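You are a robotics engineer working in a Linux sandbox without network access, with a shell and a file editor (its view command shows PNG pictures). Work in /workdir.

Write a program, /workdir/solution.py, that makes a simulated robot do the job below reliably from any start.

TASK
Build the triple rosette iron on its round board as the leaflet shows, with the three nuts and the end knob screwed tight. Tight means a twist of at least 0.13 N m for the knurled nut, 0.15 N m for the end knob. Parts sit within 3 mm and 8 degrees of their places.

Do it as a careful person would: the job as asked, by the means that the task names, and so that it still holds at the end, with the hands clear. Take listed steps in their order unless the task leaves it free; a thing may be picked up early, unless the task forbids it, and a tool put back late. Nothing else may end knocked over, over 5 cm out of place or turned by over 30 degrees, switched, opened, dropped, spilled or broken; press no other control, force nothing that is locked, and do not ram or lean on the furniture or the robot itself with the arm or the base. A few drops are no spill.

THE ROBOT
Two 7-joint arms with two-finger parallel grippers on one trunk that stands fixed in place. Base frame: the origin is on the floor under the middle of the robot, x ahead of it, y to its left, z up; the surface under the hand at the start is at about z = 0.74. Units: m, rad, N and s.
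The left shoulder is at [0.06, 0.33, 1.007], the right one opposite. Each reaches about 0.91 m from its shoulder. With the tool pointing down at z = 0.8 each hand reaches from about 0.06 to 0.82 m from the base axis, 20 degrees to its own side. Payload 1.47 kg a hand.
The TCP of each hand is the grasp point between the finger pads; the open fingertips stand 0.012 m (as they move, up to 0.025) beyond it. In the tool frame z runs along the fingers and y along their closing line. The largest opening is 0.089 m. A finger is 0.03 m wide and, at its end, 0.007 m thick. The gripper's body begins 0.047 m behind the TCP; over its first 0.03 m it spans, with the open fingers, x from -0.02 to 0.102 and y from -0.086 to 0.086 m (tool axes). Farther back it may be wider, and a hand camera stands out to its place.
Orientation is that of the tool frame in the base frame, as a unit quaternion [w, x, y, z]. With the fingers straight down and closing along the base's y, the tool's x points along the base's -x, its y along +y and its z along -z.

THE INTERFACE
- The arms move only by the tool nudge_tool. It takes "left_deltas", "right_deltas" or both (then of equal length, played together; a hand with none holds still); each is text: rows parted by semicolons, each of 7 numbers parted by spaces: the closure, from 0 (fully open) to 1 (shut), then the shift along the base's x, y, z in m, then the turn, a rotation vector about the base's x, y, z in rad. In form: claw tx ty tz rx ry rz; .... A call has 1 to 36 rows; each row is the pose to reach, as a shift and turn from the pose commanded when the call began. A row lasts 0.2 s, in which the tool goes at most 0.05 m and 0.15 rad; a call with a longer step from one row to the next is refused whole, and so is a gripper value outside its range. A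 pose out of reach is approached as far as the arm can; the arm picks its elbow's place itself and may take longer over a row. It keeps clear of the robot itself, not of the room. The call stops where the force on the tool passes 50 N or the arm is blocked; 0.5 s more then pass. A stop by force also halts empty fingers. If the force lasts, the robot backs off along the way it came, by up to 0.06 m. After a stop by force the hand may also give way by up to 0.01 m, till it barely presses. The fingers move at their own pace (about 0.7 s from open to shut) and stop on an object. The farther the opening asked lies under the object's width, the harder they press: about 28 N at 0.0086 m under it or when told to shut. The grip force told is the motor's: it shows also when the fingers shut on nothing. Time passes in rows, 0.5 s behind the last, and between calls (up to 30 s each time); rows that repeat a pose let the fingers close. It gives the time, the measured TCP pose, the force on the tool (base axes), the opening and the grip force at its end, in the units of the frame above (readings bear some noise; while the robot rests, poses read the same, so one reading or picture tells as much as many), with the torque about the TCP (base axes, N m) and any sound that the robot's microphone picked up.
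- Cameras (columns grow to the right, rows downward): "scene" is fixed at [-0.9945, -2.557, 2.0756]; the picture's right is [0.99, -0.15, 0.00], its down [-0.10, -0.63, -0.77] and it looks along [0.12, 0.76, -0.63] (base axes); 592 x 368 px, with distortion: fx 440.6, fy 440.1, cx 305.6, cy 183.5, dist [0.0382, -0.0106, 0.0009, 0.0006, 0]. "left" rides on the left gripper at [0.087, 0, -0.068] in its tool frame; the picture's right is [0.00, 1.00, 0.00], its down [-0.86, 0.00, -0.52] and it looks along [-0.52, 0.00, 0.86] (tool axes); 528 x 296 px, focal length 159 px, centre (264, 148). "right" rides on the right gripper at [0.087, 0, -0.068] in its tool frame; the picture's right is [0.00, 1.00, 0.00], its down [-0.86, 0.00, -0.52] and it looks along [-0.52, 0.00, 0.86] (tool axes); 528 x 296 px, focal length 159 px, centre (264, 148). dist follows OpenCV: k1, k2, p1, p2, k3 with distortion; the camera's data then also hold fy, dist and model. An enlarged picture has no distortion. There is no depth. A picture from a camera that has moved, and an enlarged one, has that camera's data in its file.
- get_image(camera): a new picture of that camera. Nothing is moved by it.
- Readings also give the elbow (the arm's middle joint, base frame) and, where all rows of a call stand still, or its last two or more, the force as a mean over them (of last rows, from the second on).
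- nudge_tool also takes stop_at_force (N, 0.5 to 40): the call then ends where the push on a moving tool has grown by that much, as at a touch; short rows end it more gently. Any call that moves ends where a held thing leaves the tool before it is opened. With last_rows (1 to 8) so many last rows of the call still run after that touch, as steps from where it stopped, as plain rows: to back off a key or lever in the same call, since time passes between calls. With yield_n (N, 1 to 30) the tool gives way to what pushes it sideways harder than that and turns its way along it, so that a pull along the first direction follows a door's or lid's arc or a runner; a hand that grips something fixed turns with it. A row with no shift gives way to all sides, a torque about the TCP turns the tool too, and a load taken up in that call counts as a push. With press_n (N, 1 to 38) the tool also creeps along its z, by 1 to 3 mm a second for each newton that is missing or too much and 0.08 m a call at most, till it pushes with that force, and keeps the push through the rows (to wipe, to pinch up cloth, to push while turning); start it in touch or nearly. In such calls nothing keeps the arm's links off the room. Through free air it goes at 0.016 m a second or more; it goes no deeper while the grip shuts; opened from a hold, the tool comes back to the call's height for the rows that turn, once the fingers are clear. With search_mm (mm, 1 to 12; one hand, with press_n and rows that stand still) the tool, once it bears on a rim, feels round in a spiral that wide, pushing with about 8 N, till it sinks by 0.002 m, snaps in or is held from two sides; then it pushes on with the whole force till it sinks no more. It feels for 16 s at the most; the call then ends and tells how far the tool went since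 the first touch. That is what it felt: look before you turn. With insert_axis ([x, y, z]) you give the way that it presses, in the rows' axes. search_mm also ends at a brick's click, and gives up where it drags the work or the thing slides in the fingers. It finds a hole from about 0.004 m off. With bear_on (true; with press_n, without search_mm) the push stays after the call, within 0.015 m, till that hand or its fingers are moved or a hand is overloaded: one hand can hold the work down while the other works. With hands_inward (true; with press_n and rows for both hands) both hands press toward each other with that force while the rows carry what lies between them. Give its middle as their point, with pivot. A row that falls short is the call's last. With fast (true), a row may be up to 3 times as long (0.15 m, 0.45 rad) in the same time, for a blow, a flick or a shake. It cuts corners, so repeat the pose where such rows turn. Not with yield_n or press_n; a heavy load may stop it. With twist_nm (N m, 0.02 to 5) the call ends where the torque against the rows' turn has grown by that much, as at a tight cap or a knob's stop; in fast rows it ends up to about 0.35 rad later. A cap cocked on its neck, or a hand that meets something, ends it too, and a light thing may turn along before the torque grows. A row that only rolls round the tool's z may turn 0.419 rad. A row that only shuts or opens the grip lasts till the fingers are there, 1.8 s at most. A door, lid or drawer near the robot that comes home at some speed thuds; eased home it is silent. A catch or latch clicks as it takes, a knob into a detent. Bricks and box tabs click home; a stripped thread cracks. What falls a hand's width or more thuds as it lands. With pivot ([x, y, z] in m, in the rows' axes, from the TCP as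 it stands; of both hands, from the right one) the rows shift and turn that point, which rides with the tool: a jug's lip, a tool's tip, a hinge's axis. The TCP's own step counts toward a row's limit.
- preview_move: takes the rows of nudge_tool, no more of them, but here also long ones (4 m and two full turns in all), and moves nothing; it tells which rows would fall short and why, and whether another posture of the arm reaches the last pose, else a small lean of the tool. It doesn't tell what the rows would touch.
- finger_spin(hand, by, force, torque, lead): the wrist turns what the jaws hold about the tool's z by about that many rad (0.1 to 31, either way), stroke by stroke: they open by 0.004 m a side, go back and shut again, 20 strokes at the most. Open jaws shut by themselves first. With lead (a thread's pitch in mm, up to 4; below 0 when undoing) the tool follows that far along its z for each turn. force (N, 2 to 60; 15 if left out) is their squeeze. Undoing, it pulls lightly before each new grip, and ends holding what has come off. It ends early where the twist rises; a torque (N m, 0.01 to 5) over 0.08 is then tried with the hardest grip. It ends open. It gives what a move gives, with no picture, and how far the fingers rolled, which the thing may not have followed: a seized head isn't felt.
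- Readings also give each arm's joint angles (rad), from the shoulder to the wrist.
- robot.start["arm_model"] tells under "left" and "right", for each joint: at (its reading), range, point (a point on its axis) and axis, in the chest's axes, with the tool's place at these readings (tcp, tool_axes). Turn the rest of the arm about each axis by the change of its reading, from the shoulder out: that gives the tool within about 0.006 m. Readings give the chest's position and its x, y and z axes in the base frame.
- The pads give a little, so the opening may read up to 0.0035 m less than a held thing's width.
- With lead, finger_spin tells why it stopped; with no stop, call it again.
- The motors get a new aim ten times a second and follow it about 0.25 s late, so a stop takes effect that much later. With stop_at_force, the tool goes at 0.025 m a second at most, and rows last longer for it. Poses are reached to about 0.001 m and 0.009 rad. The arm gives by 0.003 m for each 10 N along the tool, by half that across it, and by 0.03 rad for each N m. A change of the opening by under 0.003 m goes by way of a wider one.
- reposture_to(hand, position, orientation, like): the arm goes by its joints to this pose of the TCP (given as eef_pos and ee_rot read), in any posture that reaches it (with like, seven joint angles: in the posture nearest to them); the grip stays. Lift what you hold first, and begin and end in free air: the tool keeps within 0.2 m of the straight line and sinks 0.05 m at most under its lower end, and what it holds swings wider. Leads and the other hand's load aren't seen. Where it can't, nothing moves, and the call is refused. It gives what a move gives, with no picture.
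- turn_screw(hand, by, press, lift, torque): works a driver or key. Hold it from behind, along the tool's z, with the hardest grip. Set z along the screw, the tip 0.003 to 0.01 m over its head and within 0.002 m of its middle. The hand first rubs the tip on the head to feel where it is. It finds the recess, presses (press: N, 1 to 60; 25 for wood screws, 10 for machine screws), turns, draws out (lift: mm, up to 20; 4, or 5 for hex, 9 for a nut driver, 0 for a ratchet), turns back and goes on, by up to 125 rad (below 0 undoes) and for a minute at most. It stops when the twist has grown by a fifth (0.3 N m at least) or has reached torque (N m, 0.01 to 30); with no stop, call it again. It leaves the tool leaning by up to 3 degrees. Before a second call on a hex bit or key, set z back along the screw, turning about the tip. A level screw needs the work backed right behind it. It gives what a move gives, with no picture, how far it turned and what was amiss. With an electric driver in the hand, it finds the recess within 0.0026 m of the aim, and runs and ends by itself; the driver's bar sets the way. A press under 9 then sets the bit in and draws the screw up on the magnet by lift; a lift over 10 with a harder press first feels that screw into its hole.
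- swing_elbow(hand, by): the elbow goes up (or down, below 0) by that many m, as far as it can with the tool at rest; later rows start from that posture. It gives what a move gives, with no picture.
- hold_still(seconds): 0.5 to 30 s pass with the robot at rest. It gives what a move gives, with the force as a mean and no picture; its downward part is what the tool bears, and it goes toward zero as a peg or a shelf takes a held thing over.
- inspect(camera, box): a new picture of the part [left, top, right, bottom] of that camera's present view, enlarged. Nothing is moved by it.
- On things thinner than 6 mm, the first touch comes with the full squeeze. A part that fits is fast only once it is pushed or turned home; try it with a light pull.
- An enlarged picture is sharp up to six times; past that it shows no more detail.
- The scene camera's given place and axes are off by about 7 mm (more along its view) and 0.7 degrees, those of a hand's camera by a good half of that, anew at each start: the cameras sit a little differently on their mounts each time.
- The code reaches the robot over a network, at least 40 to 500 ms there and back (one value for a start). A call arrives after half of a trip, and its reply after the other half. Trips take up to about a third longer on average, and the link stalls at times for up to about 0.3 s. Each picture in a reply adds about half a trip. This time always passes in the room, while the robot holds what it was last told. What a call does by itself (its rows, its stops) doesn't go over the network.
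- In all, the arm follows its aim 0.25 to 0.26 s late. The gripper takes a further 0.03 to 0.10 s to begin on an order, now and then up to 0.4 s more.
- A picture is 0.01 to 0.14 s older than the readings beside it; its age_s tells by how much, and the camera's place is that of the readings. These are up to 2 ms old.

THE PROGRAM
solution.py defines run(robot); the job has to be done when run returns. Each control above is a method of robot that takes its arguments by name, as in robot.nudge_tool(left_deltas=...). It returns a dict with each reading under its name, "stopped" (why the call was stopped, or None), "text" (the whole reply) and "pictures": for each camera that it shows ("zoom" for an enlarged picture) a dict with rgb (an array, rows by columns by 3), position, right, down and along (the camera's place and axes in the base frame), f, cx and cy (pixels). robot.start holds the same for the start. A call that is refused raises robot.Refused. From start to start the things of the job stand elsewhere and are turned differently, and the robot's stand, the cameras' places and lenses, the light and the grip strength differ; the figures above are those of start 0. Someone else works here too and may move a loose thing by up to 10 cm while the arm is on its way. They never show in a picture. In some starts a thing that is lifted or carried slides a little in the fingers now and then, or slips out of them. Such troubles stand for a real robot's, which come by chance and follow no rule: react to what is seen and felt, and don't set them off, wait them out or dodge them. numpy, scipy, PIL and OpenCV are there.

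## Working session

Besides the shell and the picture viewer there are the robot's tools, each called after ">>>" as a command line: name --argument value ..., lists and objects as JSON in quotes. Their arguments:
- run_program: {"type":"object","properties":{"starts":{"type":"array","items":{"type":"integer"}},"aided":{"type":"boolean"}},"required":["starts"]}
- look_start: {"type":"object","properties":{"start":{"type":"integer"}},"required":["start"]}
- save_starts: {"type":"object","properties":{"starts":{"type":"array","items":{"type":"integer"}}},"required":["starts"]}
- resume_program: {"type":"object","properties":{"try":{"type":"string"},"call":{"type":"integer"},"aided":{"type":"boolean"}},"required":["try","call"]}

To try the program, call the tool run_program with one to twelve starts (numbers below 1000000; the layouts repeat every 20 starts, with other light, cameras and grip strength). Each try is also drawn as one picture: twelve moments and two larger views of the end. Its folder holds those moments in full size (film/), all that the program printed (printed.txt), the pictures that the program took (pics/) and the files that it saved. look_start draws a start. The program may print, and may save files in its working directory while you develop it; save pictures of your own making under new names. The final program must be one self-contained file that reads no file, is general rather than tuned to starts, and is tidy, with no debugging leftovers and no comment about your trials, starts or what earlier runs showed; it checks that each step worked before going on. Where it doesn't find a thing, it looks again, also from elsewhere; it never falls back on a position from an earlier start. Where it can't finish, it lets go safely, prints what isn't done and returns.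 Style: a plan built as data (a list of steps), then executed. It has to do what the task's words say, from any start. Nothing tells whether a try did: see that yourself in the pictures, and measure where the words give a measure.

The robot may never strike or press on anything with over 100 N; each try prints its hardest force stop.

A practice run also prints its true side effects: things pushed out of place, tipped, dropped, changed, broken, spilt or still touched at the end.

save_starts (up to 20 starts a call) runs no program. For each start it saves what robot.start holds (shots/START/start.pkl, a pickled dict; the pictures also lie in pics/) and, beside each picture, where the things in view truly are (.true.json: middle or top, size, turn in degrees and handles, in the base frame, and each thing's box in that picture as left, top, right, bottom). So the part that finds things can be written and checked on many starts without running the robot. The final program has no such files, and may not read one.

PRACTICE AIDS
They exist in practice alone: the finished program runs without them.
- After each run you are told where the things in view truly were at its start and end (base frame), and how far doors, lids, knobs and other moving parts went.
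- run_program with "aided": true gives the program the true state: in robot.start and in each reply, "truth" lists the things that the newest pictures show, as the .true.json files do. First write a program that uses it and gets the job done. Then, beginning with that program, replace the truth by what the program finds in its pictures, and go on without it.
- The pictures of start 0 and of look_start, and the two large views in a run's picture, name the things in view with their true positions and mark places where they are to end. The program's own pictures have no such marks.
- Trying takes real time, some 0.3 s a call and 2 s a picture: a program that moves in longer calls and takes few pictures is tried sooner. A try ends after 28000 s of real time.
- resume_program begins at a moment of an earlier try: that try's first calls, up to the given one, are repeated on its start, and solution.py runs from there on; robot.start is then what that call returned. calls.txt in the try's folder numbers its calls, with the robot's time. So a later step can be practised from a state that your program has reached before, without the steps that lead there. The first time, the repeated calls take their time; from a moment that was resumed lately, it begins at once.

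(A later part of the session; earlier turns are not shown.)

>>> run_program --starts '[400,401,402,403,404,405,406,407,408,409,410,411]'

```text
start 400: the program ran to its end; ended at 1506 s after 606 calls; force stops 0; side effects: none; picture: runs/036_start400/film.png
truly, at the start (base frame, m): rosette board middle [0.582, 0.015, 0.754], turned -92.0 degrees; heart batter mould middle [0.614, 0.228, 0.759], turned 84.0 degrees; flower batter mould middle [0.561, 0.31, 0.759], turned -113.0 degrees; clover batter mould middle [0.491, 0.181, 0.759], turned 151.0 degrees; three-armed stem middle [0.62, -0.174, 0.812], turned -102.0 degrees; heat guard middle [0.625, -0.334, 0.747], turned 54.0 degrees; wooden grip middle [0.409, -0.039, 0.78], turned 14.0 degrees; knurled nut middle [0.599, 0.151, 0.747], turned 21.0 degrees; knurled nut middle [0.411, 0.037, 0.747], turned 20.0 degrees; knurled nut middle [0.483, -0.294, 0.747], turned 3.0 degrees; end knob middle [0.433, -0.241, 0.75], turned -153.0 degrees; piston rod middle [0.555, -0.408, 0.798], turned 90.0 degrees; pump spring middle [0.635, -0.41, 0.762], turned 90.0 degrees
truly, at the end (base frame, m): rosette board middle [0.582, 0.017, 0.754], turned -91.0 degrees; heart batter mould middle [0.634, 0.016, 0.78], turned -93.0 degrees; flower batter mould middle [0.558, 0.064, 0.78], turned -152.0 degrees; clover batter mould middle [0.555, -0.029, 0.78], turned -179.0 degrees; three-armed stem middle [0.595, 0.016, 0.857], turned -91.0 degrees; heat guard middle [0.584, 0.016, 0.834], turned 113.0 degrees; wooden grip middle [0.583, 0.016, 0.881], turned 26.0 degrees; knurled nut middle [0.555, -0.029, 0.796], turned 137.0 degrees; knurled nut middle [0.558, 0.064, 0.796], turned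 32.0 degrees; knurled nut middle [0.638, 0.015, 0.796], turned 147.0 degrees; end knob middle [0.583, 0.016, 0.931], turned -104.0 degrees; guide bush middle [0.42, -0.59, 0.751], turned 90.0 degrees; wheel spacer middle [0.475, 0.57, 0.745], turned 134.0 degrees; thumb nut middle [0.53, 0.505, 0.75], turned 90.0 degrees; wheel spacer middle [0.475, 0.63, 0.745], turned 123.0 degrees; pump lid middle [0.535, -0.53, 0.751], turned -90.0 degrees
done: find the parts
done: calibrate the hand cameras on the board
done: set the heart mould in its outline
done: set the flower mould in its outline
done: set the clover mould in its outline
done: set the stem over the three studs
done: screw a nut tight on the heart mould's stud
done: screw a nut tight on the flower mould's stud
done: screw a nut tight on the clover mould's stud
slide the heat guard down the rod: the heat guard stops 102 mm too high
slide the heat guard down the rod: the heat guard stops 90 mm too high
slide the heat guard down the rod: the heat guard stops 102 mm too high
slide the heat guard down the rod: the heat guard stops 100 mm too high
slide the heat guard down the rod: the heat guard stops 101 mm too high
slide the heat guard down the rod: the heat guard stops 90 mm too high
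slide the heat guard down the rod: the heat guard stops 101 mm too high
done: slide the heat guard down the rod
done: slide the wooden grip down the rod
done: screw the end knob tight on the rod

start 401: the program ran to its end; ended at 1523 s after 600 calls; force stops 0; side effects: none; picture: runs/036_start401/film.png
truly, at the start (base frame, m): rosette board middle [0.615, -0.171, 0.754], turned 37.0 degrees; heart batter mould middle [0.707, 0.019, 0.759], turned -91.0 degrees; flower batter mould middle [0.479, 0.071, 0.759], turned 172.0 degrees; clover batter mould middle [0.685, 0.149, 0.759], turned 71.0 degrees; three-armed stem middle [0.753, -0.451, 0.812], turned 100.0 degrees; heat guard middle [0.513, -0.392, 0.747], turned -178.0 degrees; wooden grip middle [0.442, -0.34, 0.78], turned 100.0 degrees; knurled nut middle [0.566, 0.131, 0.747], turned -21.0 degrees; knurled nut middle [0.44, -0.138, 0.747], turned 62.0 degrees; knurled nut middle [0.654, -0.436, 0.747], turned 84.0 degrees; end knob middle [0.606, -0.401, 0.75], turned 10.0 degrees; piston rod middle [0.605, -0.558, 0.798], turned 90.0 degrees; pump spring middle [0.685, -0.56, 0.762], turned 90.0 degrees; pump lid middle [0.585, -0.68, 0.751], turned -90.0 degrees; guide bush middle [0.47, -0.74, 0.751], turned 90.0 degrees
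truly, at the end (base frame, m): rosette board middle [0.615, -0.171, 0.754], turned 36.0 degrees; heart batter mould middle [0.585, -0.13, 0.78], turned 36.0 degrees; flower batter mould middle [0.595, -0.219, 0.78], turned 158.0 degrees; clover batter mould middle [0.668, -0.163, 0.78], turned 36.0 degrees; three-armed stem middle [0.611, -0.181, 0.857], turned 158.0 degrees; heat guard middle [0.616, -0.169, 0.834], turned 159.0 degrees; wooden grip middle [0.615, -0.17, 0.881], turned 120.0 degrees; knurled nut middle [0.668, -0.163, 0.796], turned 85.0 degrees; knurled nut middle [0.583, -0.127, 0.796], turned 6.0 degrees; knurled nut middle [0.595, -0.219, 0.796], turned 133.0 degrees; end knob middle [0.616, -0.17, 0.931], turned 77.0 degrees; wheel spacer middle [0.525, 0.48, 0.745], turned 123.0 degrees; wheel spacer middle [0.525, 0.42, 0.745], turned 134.0 degrees; wheel spacer middle [0.525, 0.54, 0.745], turned 112.0 degrees
done: find the parts
done: calibrate the hand cameras on the board
done: set the heart mould in its outline
done: set the flower mould in its outline
set the clover mould in its outline: the clover mould is not where it was
done: set the clover mould in its outline
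done: set the stem over the three studs
done: screw a nut tight on the heart mould's stud
done: screw a nut tight on the flower mould's stud
done: screw a nut tight on the clover mould's stud
done: slide the heat guard down the rod
done: slide the wooden grip down the rod
done: screw the end knob tight on the rod

start 402: the program ran to its end; ended at 1411 s after 574 calls; force stops 0; side effects: none; picture: runs/036_start402/film.png
truly, at the start (base frame, m): rosette board middle [0.541, -0.019, 0.754], turned -84.0 degrees; heart batter mould middle [0.339, 0.149, 0.759], turned -79.0 degrees; flower batter mould middle [0.448, 0.144, 0.759], turned -43.0 degrees; clover batter mould middle [0.461, 0.268, 0.759], turned -24.0 degrees; three-armed stem middle [0.593, -0.217, 0.812], turned -78.0 degrees; heat guard middle [0.362, -0.192, 0.747], turned -81.0 degrees; wooden grip middle [0.584, -0.385, 0.78], turned -134.0 degrees; knurled nut middle [0.278, -0.076, 0.747], turned 79.0 degrees; knurled nut middle [0.382, -0.041, 0.747], turned 96.0 degrees; knurled nut middle [0.477, -0.164, 0.747], turned -37.0 degrees; end knob middle [0.408, -0.391, 0.75], turned 178.0 degrees; piston rod middle [0.455, -0.458, 0.798], turned 90.0 degrees; pump spring middle [0.535, -0.46, 0.762], turned 90.0 degrees; pump lid middle [0.435, -0.58, 0.751], turned -90.0 degrees; pump body middle [0.545, -0.58, 0.806], turned -90.0 degrees; guide bush middle [0.32, -0.64, 0.751], turned 90.0 degrees
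truly, at the end (base frame, m): rosette board middle [0.541, -0.019, 0.754], turned -85.0 degrees; heart batter mould middle [0.593, -0.015, 0.78], turned -84.0 degrees; flower batter mould middle [0.512, 0.025, 0.78], turned -26.0 degrees; clover batter mould middle [0.52, -0.067, 0.78], turned -84.0 degrees; three-armed stem middle [0.555, -0.018, 0.857], turned -84.0 degrees; heat guard middle [0.543, -0.019, 0.834], turned 14.0 degrees; wooden grip middle [0.543, -0.019, 0.881], turned -109.0 degrees; knurled nut middle [0.512, 0.025, 0.796], turned 111.0 degrees; knurled nut middle [0.597, -0.014, 0.796], turned -4.0 degrees; knurled nut middle [0.52, -0.067, 0.796], turned 70.0 degrees; end knob middle [0.543, -0.019, 0.931], turned -158.0 degrees; docker frame middle [0.5, 0.624, 0.842], turned -90.0 degrees; wheel spacer middle [0.375, 0.52, 0.745], turned 134.0 degrees; piston rod middle [0.455, -0.458, 0.798], turned 90.0 degrees; wheel spacer middle [0.375, 0.58, 0.745], turned 123.0 degrees; thumb nut middle [0.43, 0.455, 0.75], turned 90.0 degrees
done: find the parts
done: calibrate the hand cameras on the board
done: set the heart mould in its outline
done: set the flower mould in its outline
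done: set the clover mould in its outline
done: set the stem over the three studs
done: screw a nut tight on the heart mould's stud
done: screw a nut tight on the flower mould's stud
screw a nut tight on the clover mould's stud: the nut is not where it was
done: screw a nut tight on the clover mould's stud
done: slide the heat guard down the rod
done: slide the wooden grip down the rod
done: screw the end knob tight on the rod

start 403: the program ran to its end; ended at 1855 s after 753 calls; force stops 0; side effects: none; picture: runs/036_start403/film.png
truly, at the start (base frame, m): rosette board middle [0.604, -0.023, 0.754], turned 103.0 degrees; heart batter mould middle [0.509, 0.234, 0.759], turned -109.0 degrees; flower batter mould middle [0.619, 0.248, 0.759], turned 115.0 degrees; clover batter mould middle [0.782, 0.182, 0.759], turned -69.0 degrees; three-armed stem middle [0.53, -0.351, 0.812], turned -90.0 degrees; heat guard middle [0.413, -0.055, 0.747], turned -50.0 degrees; wooden grip middle [0.508, -0.23, 0.78], turned 82.0 degrees; knurled nut middle [0.429, 0.206, 0.747], turned -18.0 degrees; knurled nut middle [0.427, 0.097, 0.747], turned 12.0 degrees; knurled nut middle [0.597, -0.255, 0.747], turned -70.0 degrees; end knob middle [0.699, -0.233, 0.75], turned -57.0 degrees; piston rod middle [0.555, -0.458, 0.798], turned 90.0 degrees; pump spring middle [0.635, -0.46, 0.762], turned 90.0 degrees; pump lid middle [0.535, -0.58, 0.751], turned -90.0 degrees; pump body middle [0.645, -0.58, 0.806], turned -90.0 degrees; guide bush middle [0.42, -0.64, 0.751], turned 90.0 degrees
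truly, at the end (base frame, m): rosette board middle [0.604, -0.022, 0.754], turned 103.0 degrees; heart batter mould middle [0.556, -0.034, 0.78], turned 102.0 degrees; flower batter mould middle [0.642, -0.062, 0.78], turned 102.0 degrees; clover batter mould middle [0.621, 0.028, 0.78], turned -78.0 degrees; three-armed stem middle [0.608, -0.011, 0.857], turned -16.0 degrees; heat guard middle [0.605, -0.022, 0.834], turned -8.0 degrees; wooden grip middle [0.605, -0.023, 0.881], turned 115.0 degrees; knurled nut middle [0.642, -0.062, 0.796], turned 50.0 degrees; knurled nut middle [0.621, 0.028, 0.796], turned -154.0 degrees; knurled nut middle [0.553, -0.035, 0.796], turned -46.0 degrees; end knob middle [0.605, -0.023, 0.931], turned -115.0 degrees; wheel spacer middle [0.475, 0.52, 0.745], turned 134.0 degrees; guide bush middle [0.42, -0.64, 0.751], turned 90.0 degrees; wheel spacer middle [0.475, 0.58, 0.745], turned 123.0 degrees; piston rod middle [0.555, -0.458, 0.798], turned 90.0 degrees; docker frame middle [0.6, 0.624, 0.842], turned -90.0 degrees
done: find the parts
done: calibrate the hand cameras on the board
done: set the heart mould in its outline
done: set the flower mould in its outline
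done: set the clover mould in its outline
done: set the stem over the three studs
done: screw a nut tight on the heart mould's stud
screw a nut tight on the flower mould's stud: the nut is not where it was
done: screw a nut tight on the flower mould's stud
done: screw a nut tight on the clover mould's stud
done: slide the heat guard down the rod
done: slide the wooden grip down the rod
done: screw the end knob tight on the rod

start 404: the program ran to its end; ended at 1488 s after 616 calls; force stops 0; side effects: none; picture: runs/036_start404/film.png
truly, at the start (base frame, m): rosette board middle [0.545, 0.104, 0.754], turned -97.0 degrees; heart batter mould middle [0.7, 0.344, 0.759], turned -38.0 degrees; flower batter mould middle [0.435, 0.32, 0.759], turned 28.0 degrees; clover batter mould middle [0.56, 0.307, 0.759], turned 104.0 degrees; three-armed stem middle [0.623, -0.091, 0.812], turned 24.0 degrees; heat guard middle [0.414, -0.35, 0.747], turned -26.0 degrees; wooden grip middle [0.392, -0.038, 0.78], turned -107.0 degrees; knurled nut middle [0.336, 0.053, 0.747], turned -107.0 degrees; knurled nut middle [0.363, 0.132, 0.747], turned 119.0 degrees; knurled nut middle [0.452, -0.065, 0.747], turned 51.0 degrees; end knob middle [0.481, -0.29, 0.75], turned -166.0 degrees; piston rod middle [0.505, -0.358, 0.798], turned 90.0 degrees; pump spring middle [0.585, -0.36, 0.762], turned 90.0 degrees; pump lid middle [0.485, -0.48, 0.751], turned -90.0 degrees; rosette iron leaflet middle [0.832, -0.002, 0.873], turned -88.0 degrees; pump body middle [0.595, -0.48, 0.806], turned -90.0 degrees
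truly, at the end (base frame, m): rosette board middle [0.545, 0.104, 0.754], turned -97.0 degrees; heart batter mould middle [0.595, 0.097, 0.78], turned -100.0 degrees; flower batter mould middle [0.526, 0.154, 0.78], turned 21.0 degrees; clover batter mould middle [0.511, 0.063, 0.78], turned 81.0 degrees; three-armed stem middle [0.541, 0.115, 0.857], turned 22.0 degrees; heat guard middle [0.545, 0.104, 0.834], turned -53.0 degrees; wooden grip middle [0.546, 0.104, 0.881], turned -71.0 degrees; knurled nut middle [0.599, 0.097, 0.796], turned -37.0 degrees; knurled nut middle [0.511, 0.063, 0.796], turned 106.0 degrees; knurled nut middle [0.526, 0.154, 0.796], turned 54.0 degrees; end knob middle [0.545, 0.104, 0.931], turned 172.0 degrees; guide bush middle [0.37, -0.54, 0.751], turned 90.0 degrees; pump lid middle [0.485, -0.48, 0.751], turned -90.0 degrees; wheel spacer middle [0.425, 0.62, 0.745], turned 134.0 degrees; thumb nut middle [0.48, 0.555, 0.75], turned 90.0 degrees; piston rod middle [0.505, -0.358, 0.798], turned 90.0 degrees
done: find the parts
done: calibrate the hand cameras on the board
done: set the heart mould in its outline
done: set the flower mould in its outline
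done: set the clover mould in its outline
set the stem over the three studs: the stem is not where it was
set the stem over the three studs: the stem is not where it was
done: set the stem over the three studs
done: screw a nut tight on the heart mould's stud
done: screw a nut tight on the flower mould's stud
screw a nut tight on the clover mould's stud: the nut is not where it was
done: screw a nut tight on the clover mould's stud
done: slide the heat guard down the rod
done: slide the wooden grip down the rod
done: screw the end knob tight on the rod

start 405: the program ran to its end; ended at 1613 s after 601 calls; force stops 0; side effects: none; picture: runs/036_start405/film.png
truly, at the start (base frame, m): rosette board middle [0.59, -0.107, 0.754], turned -91.0 degrees; heart batter mould middle [0.337, 0.005, 0.759], turned 6.0 degrees; flower batter mould middle [0.38, 0.12, 0.759], turned -126.0 degrees; clover batter mould middle [0.502, 0.085, 0.759], turned -108.0 degrees; three-armed stem middle [0.508, -0.333, 0.812], turned 95.0 degrees; heat guard middle [0.633, -0.318, 0.747], turned -1.0 degrees; wooden grip middle [0.393, -0.347, 0.78], turned -109.0 degrees; knurled nut middle [0.342, -0.059, 0.747], turned 127.0 degrees; knurled nut middle [0.459, -0.201, 0.747], turned 62.0 degrees; knurled nut middle [0.405, -0.109, 0.747], turned -12.0 degrees; end knob middle [0.399, -0.293, 0.75], turned 26.0 degrees; piston rod middle [0.505, -0.508, 0.798], turned 90.0 degrees; pump spring middle [0.585, -0.51, 0.762], turned 90.0 degrees; pump body middle [0.595, -0.63, 0.806], turned -90.0 degrees; pump lid middle [0.485, -0.63, 0.751], turned -90.0 degrees; guide bush middle [0.37, -0.69, 0.751], turned 90.0 degrees
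truly, at the end (base frame, m): rosette board middle [0.589, -0.107, 0.754], turned -92.0 degrees; heart batter mould middle [0.64, -0.109, 0.78], turned -93.0 degrees; flower batter mould middle [0.565, -0.06, 0.78], turned -153.0 degrees; clover batter mould middle [0.56, -0.152, 0.78], turned -92.0 degrees; three-armed stem middle [0.583, -0.117, 0.857], turned 147.0 degrees; heat guard middle [0.589, -0.108, 0.834], turned -80.0 degrees; wooden grip middle [0.588, -0.107, 0.881], turned -67.0 degrees; knurled nut middle [0.565, -0.06, 0.796], turned 150.0 degrees; knurled nut middle [0.643, -0.109, 0.796], turned 180.0 degrees; knurled nut middle [0.56, -0.152, 0.796], turned -16.0 degrees; end knob middle [0.589, -0.107, 0.931], turned 102.0 degrees; docker frame middle [0.55, 0.574, 0.842], turned -90.0 degrees; wheel spacer middle [0.425, 0.47, 0.745], turned 134.0 degrees; wheel spacer middle [0.425, 0.53, 0.745], turned 123.0 degrees; wheel spacer middle [0.425, 0.59, 0.745], turned 112.0 degrees; piston rod middle [0.505, -0.508, 0.798], turned 90.0 degrees
done: find the parts
done: calibrate the hand cameras on the board
set the heart mould in its outline: the heart mould is not where it was
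set the heart mould in its outline: the heart mould is not where it was
set the heart mould in its outline: the heart mould is not where it was
done: set the heart mould in its outline
done: set the flower mould in its outline
done: set the clover mould in its outline
done: set the stem over the three studs
done: screw a nut tight on the heart mould's stud
done: screw a nut tight on the flower mould's stud
done: screw a nut tight on the clover mould's stud
done: slide the heat guard down the rod
done: slide the wooden grip down the rod
done: screw the end knob tight on the rod

start 406: the program ran to its end; ended at 1426 s after 582 calls; force stops 0; side effects: none; picture: runs/036_start406/film.png
truly, at the start (base frame, m): rosette board middle [0.605, 0.037, 0.754], turned -90.0 degrees; heart batter mould middle [0.751, 0.305, 0.759], turned -97.0 degrees; flower batter mould middle [0.502, 0.199, 0.759], turned 2.0 degrees; clover batter mould middle [0.623, 0.213, 0.759], turned -78.0 degrees; three-armed stem middle [0.676, -0.26, 0.812], turned 7.0 degrees; heat guard middle [0.54, -0.145, 0.747], turned 38.0 degrees; wooden grip middle [0.464, -0.133, 0.78], turned 19.0 degrees; knurled nut middle [0.418, 0.111, 0.747], turned -82.0 degrees; knurled nut middle [0.442, 0.0, 0.747], turned 68.0 degrees; knurled nut middle [0.387, -0.05, 0.747], turned 51.0 degrees; end knob middle [0.507, -0.265, 0.75], turned -68.0 degrees; piston rod middle [0.555, -0.408, 0.798], turned 90.0 degrees; pump spring middle [0.635, -0.41, 0.762], turned 90.0 degrees; pump lid middle [0.535, -0.53, 0.751], turned -90.0 degrees
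truly, at the end (base frame, m): rosette board middle [0.606, 0.037, 0.754], turned -90.0 degrees; heart batter mould middle [0.657, 0.036, 0.78], turned -89.0 degrees; flower batter mould middle [0.58, 0.083, 0.78], turned -28.0 degrees; clover batter mould middle [0.58, -0.01, 0.78], turned -88.0 degrees; three-armed stem middle [0.6, 0.047, 0.857], turned 30.0 degrees; heat guard middle [0.607, 0.037, 0.834], turned -11.0 degrees; wooden grip middle [0.607, 0.036, 0.881], turned 31.0 degrees; knurled nut middle [0.58, 0.083, 0.796], turned -81.0 degrees; knurled nut middle [0.66, 0.037, 0.796], turned -40.0 degrees; knurled nut middle [0.58, -0.01, 0.796], turned 33.0 degrees; end knob middle [0.606, 0.036, 0.931], turned -6.0 degrees; guide bush middle [0.42, -0.59, 0.751], turned 90.0 degrees; wheel spacer middle [0.475, 0.57, 0.745], turned 134.0 degrees; thumb nut middle [0.53, 0.505, 0.75], turned 90.0 degrees; wheel spacer middle [0.475, 0.63, 0.745], turned 123.0 degrees; pump lid middle [0.535, -0.53, 0.751], turned -90.0 degrees
done: find the parts
done: calibrate the hand cameras on the board
done: set the heart mould in its outline
done: set the flower mould in its outline
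done: set the clover mould in its outline
done: set the stem over the three studs
done: screw a nut tight on the heart mould's stud
done: screw a nut tight on the flower mould's stud
done: screw a nut tight on the clover mould's stud
done: slide the heat guard down the rod
done: slide the wooden grip down the rod
done: screw the end knob tight on the rod

start 407: the program ran to its end; ended at 1601 s after 621 calls; force stops 0; side effects: none; picture: runs/036_start407/film.png
truly, at the start (base frame, m): rosette board middle [0.454, -0.071, 0.754], turned 69.0 degrees; heart batter mould middle [0.625, 0.168, 0.759], turned -108.0 degrees; flower batter mould middle [0.513, 0.128, 0.759], turned 65.0 degrees; clover batter mould middle [0.332, 0.18, 0.759], turned -159.0 degrees; three-armed stem middle [0.477, -0.343, 0.812], turned 125.0 degrees; heat guard middle [0.311, -0.25, 0.747], turned -148.0 degrees; wooden grip middle [0.318, -0.415, 0.78], turned 170.0 degrees; knurled nut middle [0.295, -0.081, 0.747], turned 74.0 degrees; end knob middle [0.322, -0.332, 0.75], turned 104.0 degrees; pump spring middle [0.485, -0.51, 0.762], turned 90.0 degrees; piston rod middle [0.405, -0.508, 0.798], turned 90.0 degrees; pump body middle [0.495, -0.63, 0.806], turned -90.0 degrees; pump lid middle [0.385, -0.63, 0.751], turned -90.0 degrees; rosette iron leaflet middle [0.749, -0.143, 0.873], turned -87.0 degrees
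truly, at the end (base frame, m): rosette board middle [0.454, -0.071, 0.754], turned 68.0 degrees; heart batter mould middle [0.408, -0.053, 0.78], turned 69.0 degrees; flower batter mould middle [0.462, -0.124, 0.78], turned 12.0 degrees; clover batter mould middle [0.498, -0.039, 0.78], turned 158.0 degrees; three-armed stem middle [0.456, -0.083, 0.857], turned -172.0 degrees; heat guard middle [0.455, -0.071, 0.834], turned -42.0 degrees; wooden grip middle [0.454, -0.071, 0.881], turned -143.0 degrees; knurled nut middle [0.405, -0.052, 0.796], turned 45.0 degrees; knurled nut middle [0.462, -0.124, 0.796], turned 97.0 degrees; end knob middle [0.454, -0.071, 0.931], turned 159.0 degrees; docker frame middle [0.45, 0.574, 0.842], turned -90.0 degrees; piston rod middle [0.405, -0.508, 0.798], turned 90.0 degrees; wheel spacer middle [0.325, 0.47, 0.745], turned 134.0 degrees; thumb nut middle [0.38, 0.405, 0.75], turned 90.0 degrees; pump spring middle [0.485, -0.51, 0.762], turned 90.0 degrees; pump lid middle [0.385, -0.63, 0.751], turned -90.0 degrees
done: find the parts
done: calibrate the hand cameras on the board
done: set the heart mould in its outline
done: set the flower mould in its outline
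done: set the clover mould in its outline
done: set the stem over the three studs
done: screw a nut tight on the heart mould's stud
done: screw a nut tight on the flower mould's stud
done: screw a nut tight on the clover mould's stud
done: slide the heat guard down the rod
done: slide the wooden grip down the rod
done: screw the end knob tight on the rod

start 408: the program ran to its end; ended at 1330 s after 540 calls; force stops 0; side effects: none; picture: runs/036_start408/film.png
truly, at the start (base frame, m): rosette board middle [0.603, -0.104, 0.754], turned -87.0 degrees; heart batter mould middle [0.444, 0.133, 0.759], turned 132.0 degrees; flower batter mould middle [0.588, 0.205, 0.759], turned 18.0 degrees; clover batter mould middle [0.717, 0.068, 0.759], turned 111.0 degrees; three-armed stem middle [0.678, -0.29, 0.812], turned -90.0 degrees; heat guard middle [0.389, -0.122, 0.747], turned 150.0 degrees; wooden grip middle [0.494, -0.307, 0.78], turned -118.0 degrees; knurled nut middle [0.654, 0.152, 0.747], turned -135.0 degrees; knurled nut middle [0.486, 0.046, 0.747], turned -65.0 degrees; knurled nut middle [0.443, -0.336, 0.747], turned 31.0 degrees; end knob middle [0.456, -0.386, 0.75], turned -108.0 degrees; piston rod middle [0.555, -0.508, 0.798], turned 90.0 degrees; pump spring middle [0.635, -0.51, 0.762], turned 90.0 degrees; pump lid middle [0.535, -0.63, 0.751], turned -90.0 degrees; pump body middle [0.645, -0.63, 0.806], turned -90.0 degrees
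truly, at the end (base frame, m): rosette board middle [0.602, -0.103, 0.754], turned -88.0 degrees; heart batter mould middle [0.652, -0.101, 0.78], turned -89.0 degrees; flower batter mould middle [0.574, -0.058, 0.78], turned -27.0 degrees; clover batter mould middle [0.576, -0.15, 0.78], turned 91.0 degrees; three-armed stem middle [0.614, -0.103, 0.857], turned -89.0 degrees; heat guard middle [0.602, -0.103, 0.834], turned -165.0 degrees; wooden grip middle [0.602, -0.104, 0.881], turned -116.0 degrees; knurled nut middle [0.574, -0.058, 0.796], turned -150.0 degrees; knurled nut middle [0.656, -0.101, 0.796], turned 40.0 degrees; knurled nut middle [0.576, -0.15, 0.796], turned -7.0 degrees; end knob middle [0.602, -0.103, 0.931], turned -60.0 degrees; wheel spacer middle [0.475, 0.47, 0.745], turned 134.0 degrees; wheel spacer middle [0.475, 0.53, 0.745], turned 123.0 degrees; docker frame middle [0.6, 0.574, 0.842], turned -90.0 degrees; wheel spacer middle [0.475, 0.59, 0.745], turned 112.0 degrees; guide bush middle [0.42, -0.69, 0.751], turned 90.0 degrees
done: find the parts
done: calibrate the hand cameras on the board
done: set the heart mould in its outline
done: set the flower mould in its outline
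done: set the clover mould in its outline
done: set the stem over the three studs
done: screw a nut tight on the heart mould's stud
done: screw a nut tight on the flower mould's stud
done: screw a nut tight on the clover mould's stud
done: slide the heat guard down the rod
done: slide the wooden grip down the rod
done: screw the end knob tight on the rod

start 409: the program ran to its end; ended at 1366 s after 539 calls; force stops 0; side effects: none; picture: runs/036_start409/film.png
truly, at the start (base frame, m): rosette board middle [0.59, 0.024, 0.754], turned -102.0 degrees; heart batter mould middle [0.599, 0.211, 0.759], turned 64.0 degrees; flower batter mould middle [0.777, 0.282, 0.759], turned -148.0 degrees; clover batter mould middle [0.498, 0.225, 0.759], turned 147.0 degrees; three-armed stem middle [0.412, -0.171, 0.812], turned -89.0 degrees; heat guard middle [0.54, -0.304, 0.747], turned -109.0 degrees; wooden grip middle [0.634, -0.213, 0.78], turned 147.0 degrees; knurled nut middle [0.687, 0.252, 0.747], turned -148.0 degrees; knurled nut middle [0.421, 0.081, 0.747], turned 88.0 degrees; knurled nut middle [0.54, -0.223, 0.747], turned -42.0 degrees; end knob middle [0.594, -0.128, 0.75], turned -109.0 degrees; thumb nut middle [0.53, 0.505, 0.75], turned 90.0 degrees; end bush middle [0.6, 0.505, 0.745], turned 101.0 degrees; end bush middle [0.67, 0.505, 0.745], turned 90.0 degrees; wheel spacer middle [0.475, 0.57, 0.745], turned 134.0 degrees
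truly, at the end (base frame, m): rosette board middle [0.591, 0.025, 0.754], turned -102.0 degrees; heart batter mould middle [0.64, 0.015, 0.78], turned -100.0 degrees; flower batter mould middle [0.574, 0.075, 0.78], turned -161.0 degrees; clover batter mould middle [0.556, -0.015, 0.78], turned 167.0 degrees; three-armed stem middle [0.587, 0.036, 0.857], turned 19.0 degrees; heat guard middle [0.591, 0.024, 0.834], turned -105.0 degrees; wooden grip middle [0.591, 0.024, 0.881], turned 168.0 degrees; knurled nut middle [0.574, 0.075, 0.796], turned 171.0 degrees; knurled nut middle [0.644, 0.014, 0.796], turned 180.0 degrees; knurled nut middle [0.556, -0.015, 0.796], turned -73.0 degrees; end knob middle [0.591, 0.025, 0.931], turned -104.0 degrees; guide bush middle [0.42, -0.59, 0.751], turned 90.0 degrees; wheel spacer middle [0.475, 0.57, 0.745], turned 134.0 degrees; thumb nut middle [0.53, 0.505, 0.75], turned 90.0 degrees; wheel spacer middle [0.475, 0.63, 0.745], turned 123.0 degrees; pump lid middle [0.535, -0.53, 0.751], turned -90.0 degrees
done: find the parts
done: calibrate the hand cameras on the board
done: set the heart mould in its outline
done: set the flower mould in its outline
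done: set the clover mould in its outline
set the stem over the three studs: the stem stops 14 mm too high
done: set the stem over the three studs
done: screw a nut tight on the heart mould's stud
done: screw a nut tight on the flower mould's stud
done: screw a nut tight on the clover mould's stud
done: slide the heat guard down the rod
done: slide the wooden grip down the rod
done: screw the end knob tight on the rod

start 410: the program ran to its end; ended at 1584 s after 602 calls; force stops 0; side effects: none; picture: runs/036_start410/film.png
truly, at the start (base frame, m): rosette board middle [0.602, -0.035, 0.754], turned -69.0 degrees; heart batter mould middle [0.424, 0.155, 0.759], turned 170.0 degrees; flower batter mould middle [0.602, 0.235, 0.759], turned -160.0 degrees; clover batter mould middle [0.845, 0.182, 0.759], turned 35.0 degrees; three-armed stem middle [0.66, -0.256, 0.812], turned -85.0 degrees; heat guard middle [0.478, -0.235, 0.747], turned 42.0 degrees; wooden grip middle [0.526, -0.312, 0.78], turned 153.0 degrees; knurled nut middle [0.587, 0.139, 0.747], turned 160.0 degrees; knurled nut middle [0.401, -0.003, 0.747], turned 71.0 degrees; knurled nut middle [0.41, -0.232, 0.747], turned 91.0 degrees; end knob middle [0.427, -0.102, 0.75], turned -22.0 degrees; piston rod middle [0.555, -0.458, 0.798], turned 90.0 degrees; pump spring middle [0.635, -0.46, 0.762], turned 90.0 degrees; rosette iron leaflet middle [0.855, -0.124, 0.873], turned -92.0 degrees; pump body middle [0.645, -0.58, 0.806], turned -90.0 degrees; pump lid middle [0.535, -0.58, 0.751], turned -90.0 degrees
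truly, at the end (base frame, m): rosette board middle [0.602, -0.035, 0.754], turned -69.0 degrees; heart batter mould middle [0.65, -0.016, 0.78], turned -71.0 degrees; flower batter mould middle [0.561, -0.003, 0.78], turned 174.0 degrees; clover batter mould middle [0.595, -0.089, 0.78], turned -67.0 degrees; three-armed stem middle [0.614, -0.031, 0.857], turned -68.0 degrees; heat guard middle [0.603, -0.035, 0.834], turned 49.0 degrees; wooden grip middle [0.603, -0.035, 0.881], turned -171.0 degrees; knurled nut middle [0.561, -0.003, 0.796], turned 106.0 degrees; knurled nut middle [0.653, -0.015, 0.796], turned -16.0 degrees; knurled nut middle [0.595, -0.089, 0.796], turned 125.0 degrees; end knob middle [0.603, -0.036, 0.931], turned 14.0 degrees; wheel spacer middle [0.475, 0.52, 0.745], turned 134.0 degrees; guide bush middle [0.42, -0.64, 0.751], turned 90.0 degrees; wheel spacer middle [0.475, 0.58, 0.745], turned 123.0 degrees; docker frame middle [0.6, 0.624, 0.842], turned -90.0 degrees; piston rod middle [0.555, -0.458, 0.798], turned 90.0 degrees
find the parts: the right hand falls short
done: find the parts
done: calibrate the hand cameras on the board
set the heart mould in its outline: the heart mould is not where it was
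done: set the heart mould in its outline
done: set the flower mould in its outline
done: set the clover mould in its outline
done: set the stem over the three studs
done: screw a nut tight on the heart mould's stud
done: screw a nut tight on the flower mould's stud
done: screw a nut tight on the clover mould's stud
done: slide the heat guard down the rod
done: slide the wooden grip down the rod
done: screw the end knob tight on the rod

start 411: the program ran to its end; ended at 1270 s after 483 calls; force stops 0; side effects: none; picture: runs/036_start411/film.png
truly, at the start (base frame, m): rosette board middle [0.496, -0.022, 0.754], turned -80.0 degrees; heart batter mould middle [0.289, 0.092, 0.759], turned -167.0 degrees; flower batter mould middle [0.676, 0.273, 0.759], turned -76.0 degrees; clover batter mould middle [0.389, 0.21, 0.759], turned -99.0 degrees; three-armed stem middle [0.502, -0.237, 0.812], turned -92.0 degrees; heat guard middle [0.382, -0.288, 0.747], turned 157.0 degrees; wooden grip middle [0.361, -0.186, 0.78], turned -164.0 degrees; knurled nut middle [0.571, 0.241, 0.747], turned -27.0 degrees; knurled nut middle [0.331, -0.118, 0.747], turned 55.0 degrees; knurled nut middle [0.347, -0.359, 0.747], turned -30.0 degrees; end knob middle [0.559, -0.41, 0.75], turned -154.0 degrees; piston rod middle [0.455, -0.458, 0.798], turned 90.0 degrees; pump spring middle [0.535, -0.46, 0.762], turned 90.0 degrees; rosette iron leaflet middle [0.777, -0.039, 0.873], turned -103.0 degrees; pump body middle [0.545, -0.58, 0.806], turned -90.0 degrees; thumb nut middle [0.43, 0.455, 0.75], turned 90.0 degrees
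truly, at the end (base frame, m): rosette board middle [0.496, -0.022, 0.754], turned -80.0 degrees; heart batter mould middle [0.547, -0.013, 0.78], turned -79.0 degrees; flower batter mould middle [0.463, 0.02, 0.78], turned -78.0 degrees; clover batter mould middle [0.478, -0.071, 0.78], turned -78.0 degrees; three-armed stem middle [0.509, -0.019, 0.857], turned -80.0 degrees; heat guard middle [0.497, -0.021, 0.834], turned 150.0 degrees; wooden grip middle [0.497, -0.022, 0.881], turned -155.0 degrees; knurled nut middle [0.55, -0.013, 0.796], turned -151.0 degrees; knurled nut middle [0.478, -0.071, 0.796], turned 19.0 degrees; knurled nut middle [0.463, 0.02, 0.796], turned -52.0 degrees; end knob middle [0.497, -0.022, 0.931], turned 172.0 degrees; docker frame middle [0.5, 0.624, 0.842], turned -90.0 degrees; wheel spacer middle [0.375, 0.52, 0.745], turned 134.0 degrees; piston rod middle [0.455, -0.458, 0.798], turned 90.0 degrees; wheel spacer middle [0.375, 0.58, 0.745], turned 123.0 degrees; thumb nut middle [0.43, 0.455, 0.75], turned 90.0 degrees
done: find the parts
done: calibrate the hand cameras on the board
done: set the heart mould in its outline
done: set the flower mould in its outline
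done: set the clover mould in its outline
done: set the stem over the three studs
done: screw a nut tight on the heart mould's stud
done: screw a nut tight on the flower mould's stud
done: screw a nut tight on the clover mould's stud
done: slide the heat guard down the rod
done: slide the wooden grip down the rod
done: screw the end knob tight on the rod
```

```bash
cd /workdir; cp solution.py dev/solution_036.py; ls runs/036_start400; ls runs/036_start400/pics | wc -l; ls runs/036_start400/pics | tail -70 | tr '\n' ' '; sed -n '440,520p' runs/036_start400/calls.txt | cut -c1-170
```

```text
calls.txt
film
film.png
pics
printed.txt
solution.py
310
510_zoom.json 510_zoom.png 514_zoom.json 514_zoom.png 515_zoom.json 515_zoom.png 522_zoom.json 522_zoom.png 526_zoom.json 526_zoom.png 527_zoom.json 527_zoom.png 535_zoom.json 535_zoom.png 539_zoom.json 539_zoom.png 540_zoom.json 540_zoom.png 543_zoom.json 543_zoom.png 547_zoom.json 547_zoom.png 548_zoom.json 548_zoom.png 555_zoom.json 555_zoom.png 560_zoom.json 560_zoom.png 561_zoom.json 561_zoom.png 568_zoom.json 568_zoom.png 572_zoom.json 572_zoom.png 573_zoom.json 573_zoom.png 578_zoom.json 578_zoom.png 582_zoom.json 582_zoom.png 583_zoom.json 583_zoom.png 588_zoom.json 588_zoom.png 592_zoom.json 592_zoom.png 594_zoom.json 594_zoom.png 601_zoom.json 601_zoom.png 604_zoom.json 604_zoom.png 605_zoom.json 605_zoom.png 613_zoom.json 613_zoom.png 617_zoom.json 617_zoom.png 619_zoom.json 619_zoom.png 625_zoom.json 625_zoom.png 628_zoom.json 628_zoom.png 629_zoom.json 629_zoom.png 637_zoom.json 637_zoom.png 664_zoom.json 664_zoom.png 440 1132.8 s nudge_tool
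441 1133.1 s inspect
442 1134.9 s nudge_tool
443 1136.5 s nudge_tool
444 1138.0 s nudge_tool
445 1139.6 s nudge_tool
446 1141.5 s nudge_tool
447 1143.7 s nudge_tool
448 1143.9 s inspect
449 1150.1 s nudge_tool
450 1151.8 s nudge_tool
451 1152.1 s inspect
452 1152.7 s inspect
453 1154.6 s nudge_tool
454 1156.2 s nudge_tool
455 1157.6 s nudge_tool
456 1157.9 s inspect
457 1159.7 s nudge_tool
458 1162.9 s nudge_tool
459 1164.5 s nudge_tool
460 1164.8 s inspect
461 1165.3 s inspect
462 1167.2 s nudge_tool
463 1168.7 s nudge_tool
464 1170.3 s nudge_tool
465 1171.8 s nudge_tool
466 1173.4 s nudge_tool
467 1175.4 s nudge_tool
468 1175.7 s inspect
469 1177.5 s nudge_tool
470 1179.9 s nudge_tool
471 1181.5 s nudge_tool
472 1181.8 s inspect
473 1182.3 s inspect
474 1184.2 s nudge_tool
475 1185.8 s nudge_tool
476 1187.3 s nudge_tool
477 1188.9 s nudge_tool
478 1190.5 s nudge_tool
479 1191.8 s nudge_tool
480 1192.1 s inspect
481 1194.0 s nudge_tool
482 1196.3 s nudge_tool
483 1201.8 s nudge_tool
484 1202.1 s inspect
485 1202.7 s inspect
486 1204.5 s nudge_tool
487 1206.1 s nudge_tool
488 1206.3 s inspect
489 1208.2 s nudge_tool
490 1210.5 s nudge_tool
491 1212.1 s nudge_tool
492 1212.4 s inspect
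493 1212.8 s inspect
494 1214.7 s nudge_tool
495 1216.3 s nudge_tool
496 1217.8 s nudge_tool
497 1219.4 s nudge_tool
498 1221.0 s nudge_tool
499 1222.5 s nudge_tool
500 1222.8 s inspect
501 1224.7 s nudge_tool
502 1230.5 s nudge_tool
503 1232.2 s nudge_tool
504 1233.8 s nudge_tool
505 1234.1 s inspect
506 1234.6 s inspect
507 1236.5 s nudge_tool
508 1238.0 s nudge_tool
509 1239.6 s nudge_tool
510 1241.2 s nudge_tool
511 1242.7 s nudge_tool
512 1244.7 s nudge_tool
513 1245.0 s inspect
514 1246.8 s nudge_tool
515 1250.0 s nudge_tool
516 1251.6 s nudge_tool
517 1251.9 s inspect
518 1252.5 s inspect
519 1254.3 s nudge_tool
520 1255.9 s nudge_tool
```

View /workdir/runs/036_start400/film.png

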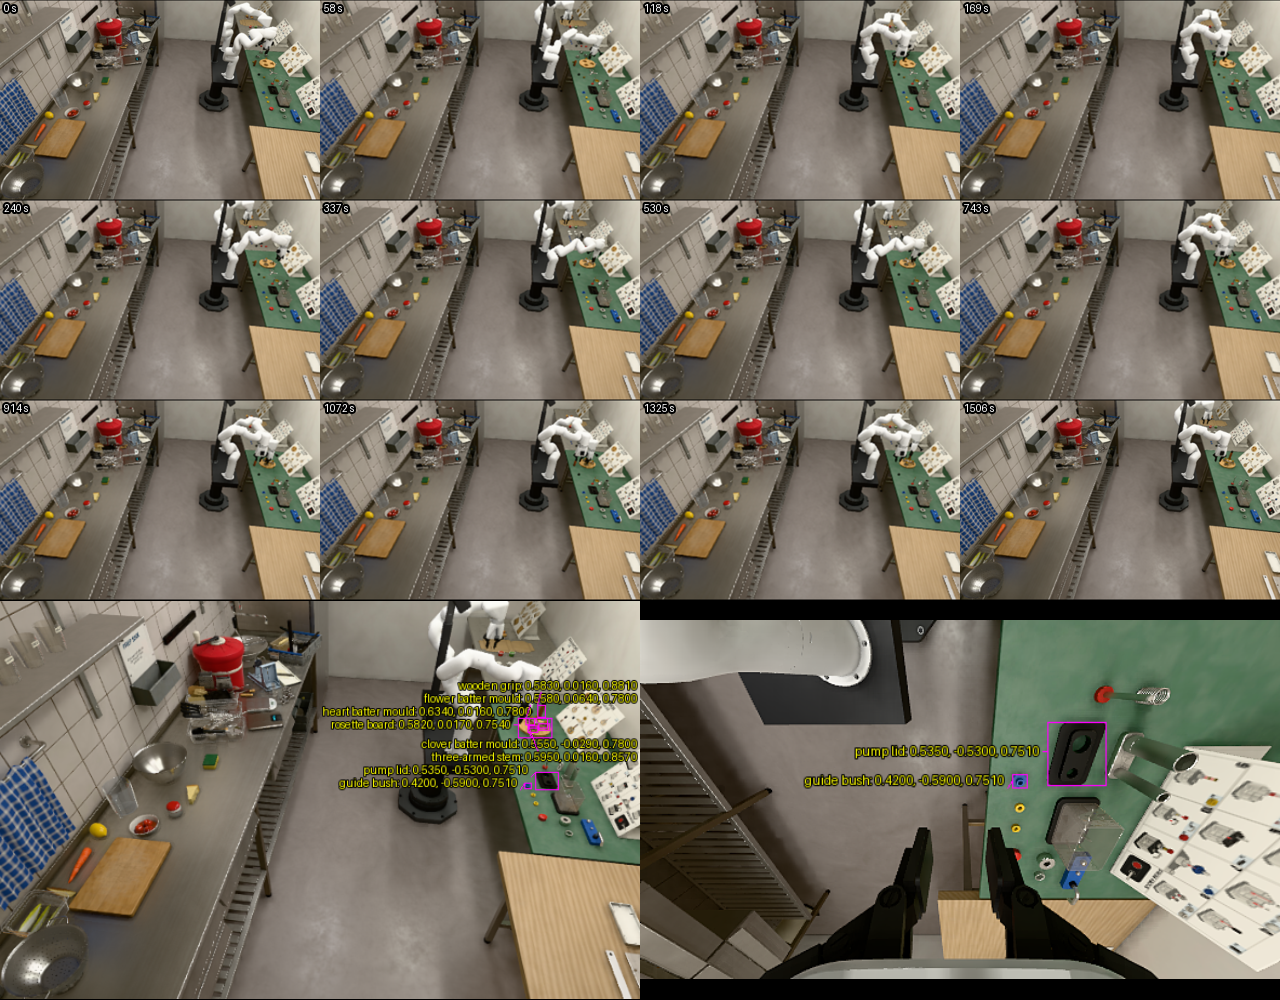

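```bash
cd /workdir; ls runs/036_start400/pics/*.png | sed 's/.*\///' | tr '\n' ' ' | tail -c 1000; echo; cat runs/036_start400/pics/510_zoom.json; echo; cat dev/tile.py; cat dev/util.py; cat dev/rec.py
```

```text
05_zoom.png 311_zoom.png 342_zoom.png 345_zoom.png 348_zoom.png 351_zoom.png 354_zoom.png 357_zoom.png 361_zoom.png 364_zoom.png 367_zoom.png 370_zoom.png 373_zoom.png 376_zoom.png 379_zoom.png 382_zoom.png 386_zoom.png 389_zoom.png 393_zoom.png 399_zoom.png 401_zoom.png 404_zoom.png 406_zoom.png 414_zoom.png 418_zoom.png 419_zoom.png 426_zoom.png 456_zoom.png 459_zoom.png 462_zoom.png 466_zoom.png 469_zoom.png 472_zoom.png 475_zoom.png 479_zoom.png 485_zoom.png 487_zoom.png 493_zoom.png 495_zoom.png 502_zoom.png 505_zoom.png 506_zoom.png 510_zoom.png 514_zoom.png 515_zoom.png 522_zoom.png 526_zoom.png 527_zoom.png 535_zoom.png 539_zoom.png 540_zoom.png 543_zoom.png 547_zoom.png 548_zoom.png 555_zoom.png 560_zoom.png 561_zoom.png 568_zoom.png 572_zoom.png 573_zoom.png 578_zoom.png 582_zoom.png 583_zoom.png 588_zoom.png 592_zoom.png 594_zoom.png 601_zoom.png 604_zoom.png 605_zoom.png 613_zoom.png 617_zoom.png 619_zoom.png 625_zoom.png 628_zoom.png 629_zoom.png 637_zoom.png 664_zoom.png 
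{"position": [0.5974, 0.0413, 1.0632], "right": [0.8422, -0.5393, -0.0009], "down": [-0.5393, -0.8421, -0.0126], "along": [0.0061, 0.0111, -0.9999], "f": 577.8, "cx": 265.8, "cy": -4.9, "age_s": 0.03}
import sys,cv2,numpy as np
# tile.py out cols scale rot files...
out,cols,sc,rot=sys.argv[1],int(sys.argv[2]),float(sys.argv[3]),int(sys.argv[4])
ims=[]
for f in sys.argv[5:]:
    im=cv2.imread(f)
    if rot: im=im[::-1,::-1]
    im=cv2.resize(im,(int(528*sc),int(296*sc)),interpolation=cv2.INTER_CUBIC if sc>1 else cv2.INTER_AREA)
    cv2.putText(im,f.split('/')[-1][:-4],(3,12),0,.4,(0,255,255),1); ims.append(im)
while len(ims)%cols: ims.append(ims[0]*0)
cv2.imwrite(out,np.vstack([np.hstack(ims[i:i+cols]) for i in range(0,len(ims),cols)]))
import sys,pickle,types,json,glob,os
sys.path.insert(0,'/workdir/dev')
import numpy as np
np.set_printoptions(suppress=True,linewidth=170,precision=3)
S=types.ModuleType('S'); sys.modules['S']=S; exec(compile(''.join(open(f).read() for f in sorted(glob.glob('/workdir/dev/%s/*.py'%os.environ.get('SRC','src')))),'src','exec'),S.__dict__)
globals().update({k:v for k,v in S.__dict__.items() if not k.startswith('__')})
def mkview(d,mount=None):
    h=types.SimpleNamespace(pose=d['pose'],opening=d['opening'],mount=d['mount'] if mount is None else mount,side=d['side']); v=View(d['picture'],h); v.t=d.get('t'); return v
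def records(run):
    out=[]
    for name in sorted(glob.glob(f'{run}/views*.pkl')):
        with open(name,'rb') as f:
            while True:
                try: out.append(pickle.load(f))
                except EOFError: break
    return out
def views(run): return [mkview(d) for d in records(run)]
def truth(start):
    T={}
    for c in('scene','right','left'):
        for t in json.load(open(f'/workdir/shots/{start%20}/pics/000_{c}.true.json'))['things']: T[(t['name'],tuple(t['centre']))]=t
    return list(T.values())
NAMES={'rosette board':BOARD,'heart batter mould':HEART,'flower batter mould':FLOWER,'clover batter mould':CLOVER,'three-armed stem':STEM,'knurled nut':NUT,'heat guard':GUARD,'wooden grip':GRIP,'end knob':KNOB}
def draw(v,items,text='',k=1):
    im=cv2.resize(v.rgb[...,::-1],None,fx=k,fy=k,interpolation=cv2.INTER_CUBIC).copy()
    for shape,pose in items:
        px=v.project(apply(pose,shape.edges(v,pose)[:,:3])); ok=v.shows(px[None])[0]
        for p,o in zip(px,ok): cv2.circle(im,(int(p[0]*k*16-8),int(p[1]*k*16-8)),14,(0,0,255) if o else (255,0,0),-1,cv2.LINE_AA,4)
    cv2.putText(im,text,(3,14),0,.45,(0,255,255),1); return im
def tile(ims,cols=3,out='/workdir/dev/t.png',k=1):
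    ims=[cv2.resize(i,None,fx=k,fy=k,interpolation=cv2.INTER_AREA) for i in ims]
    while len(ims)%cols: ims.append(ims[0]*0)
    cv2.imwrite(out,np.vstack([np.hstack(ims[i:i+cols]) for i in range(0,len(ims),cols)]))

# ---- dev recorder
import pickle as _pickle, base64 as _b64, time as _time
np.set_printoptions(suppress=True, linewidth=200, precision=4)
_VIEWS = []
_CALLS = [0, 0.0, None]
_LOG = open('log.txt', 'a')
def note(*a):
    print(f'[{_CALLS[0]} {_CALLS[1]:.0f}s]', *(round(float(x), 4) if isinstance(x, (float, np.floating)) else x for x in a), file=_LOG, flush=True)
_view_init = View.__init__
def _recording_init(self, picture, hand):
    _view_init(self, picture, hand)
    self.index = len(_VIEWS)
    _VIEWS.append(0)
    with open(f'views{self.index // 70 or ""}.pkl', 'ab') as f:
        _pickle.dump(dict(picture={k: picture[k] for k in ('rgb', 'f', 'cx', 'cy')}, side=hand.side, pose=hand.pose, opening=hand.opening, mount=hand.mount, t=hand.reply['t'], truth=_CALLS[2], inside=hand.inside, held=hand.held and hand.held.shape.name), f)
View.__init__ = _recording_init
class _Counting:
    def __init__(self, robot): self._r = robot; self.start = robot.start; self.Refused = robot.Refused
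    def __getattr__(self, name):
        def call(**k):
            _CALLS[0] += 1
            r = getattr(self._r, name)(**k)
            _CALLS[1] = r.get('t') or _CALLS[1]; _CALLS[2] = r.get('truth')
            with open('texts.txt', 'a') as f: print(f'#{_CALLS[0]} {name}', {a: (b if len(str(b)) < 90 else '..' + b[-70:]) for a, b in k.items()}, '\n', r['text'], file=f)
            return r
        return call
def _dump(job, tag, nxt=0):
    sc = job.scene
    d = dict(call=_CALLS[0], next=nxt, table=sc.table, clutter=sc.clutter, bare=sc.bare, parts=[(p.shape.name, p.pose, p.seat) for p in sc.parts],
             hands=[(h.mount, h.closure, h.held and sc.parts.index(h.held), h.inside, h.pose, h.opening, h.joints) for h in job.hands])
    _pickle.dump(d, open(f'state_{_CALLS[0]:04d}_{tag}.pkl', 'wb'))
def _load(job, d):
    sc = job.scene; sc.table, sc.clutter, sc.bare = d['table'], d['clutter'], d['bare']
    for part, (n, p, f) in zip(sc.parts, d['parts']): part.pose, part.seat = p, f
    for h, (m, c, k, ins, *_) in zip(job.hands, d['hands']):
        h.mount, h.closure, h.held, h.inside = m, c, (None if k is None else sc.parts[k]), ins
    _CALLS[0] = d['call']
def _truth_of(hand):
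    if 'truth' not in hand.reply: return ''
    return [(t['yaw'], t['centre'][2]) for t in hand.robot.get_image(camera=hand.side)['truth'] if t['name'][:5] in ('knurl', 'end k') and np.hypot(*(t['centre'][:2] - hand.pose[:2, 3])) < 0.01]
_print = print
def print(*a, **k):
    _print(*a, **k)
    if 'file' not in k: note('PRINT', *a)
```

```bash
cd /workdir; P=runs/036_start400/pics; python dev/tile.py dev/t.png 3 1 1 $P/{506,510,514,515,522,526,527,535,539,540,543,547}_zoom.png
```

```text
(no output)
```

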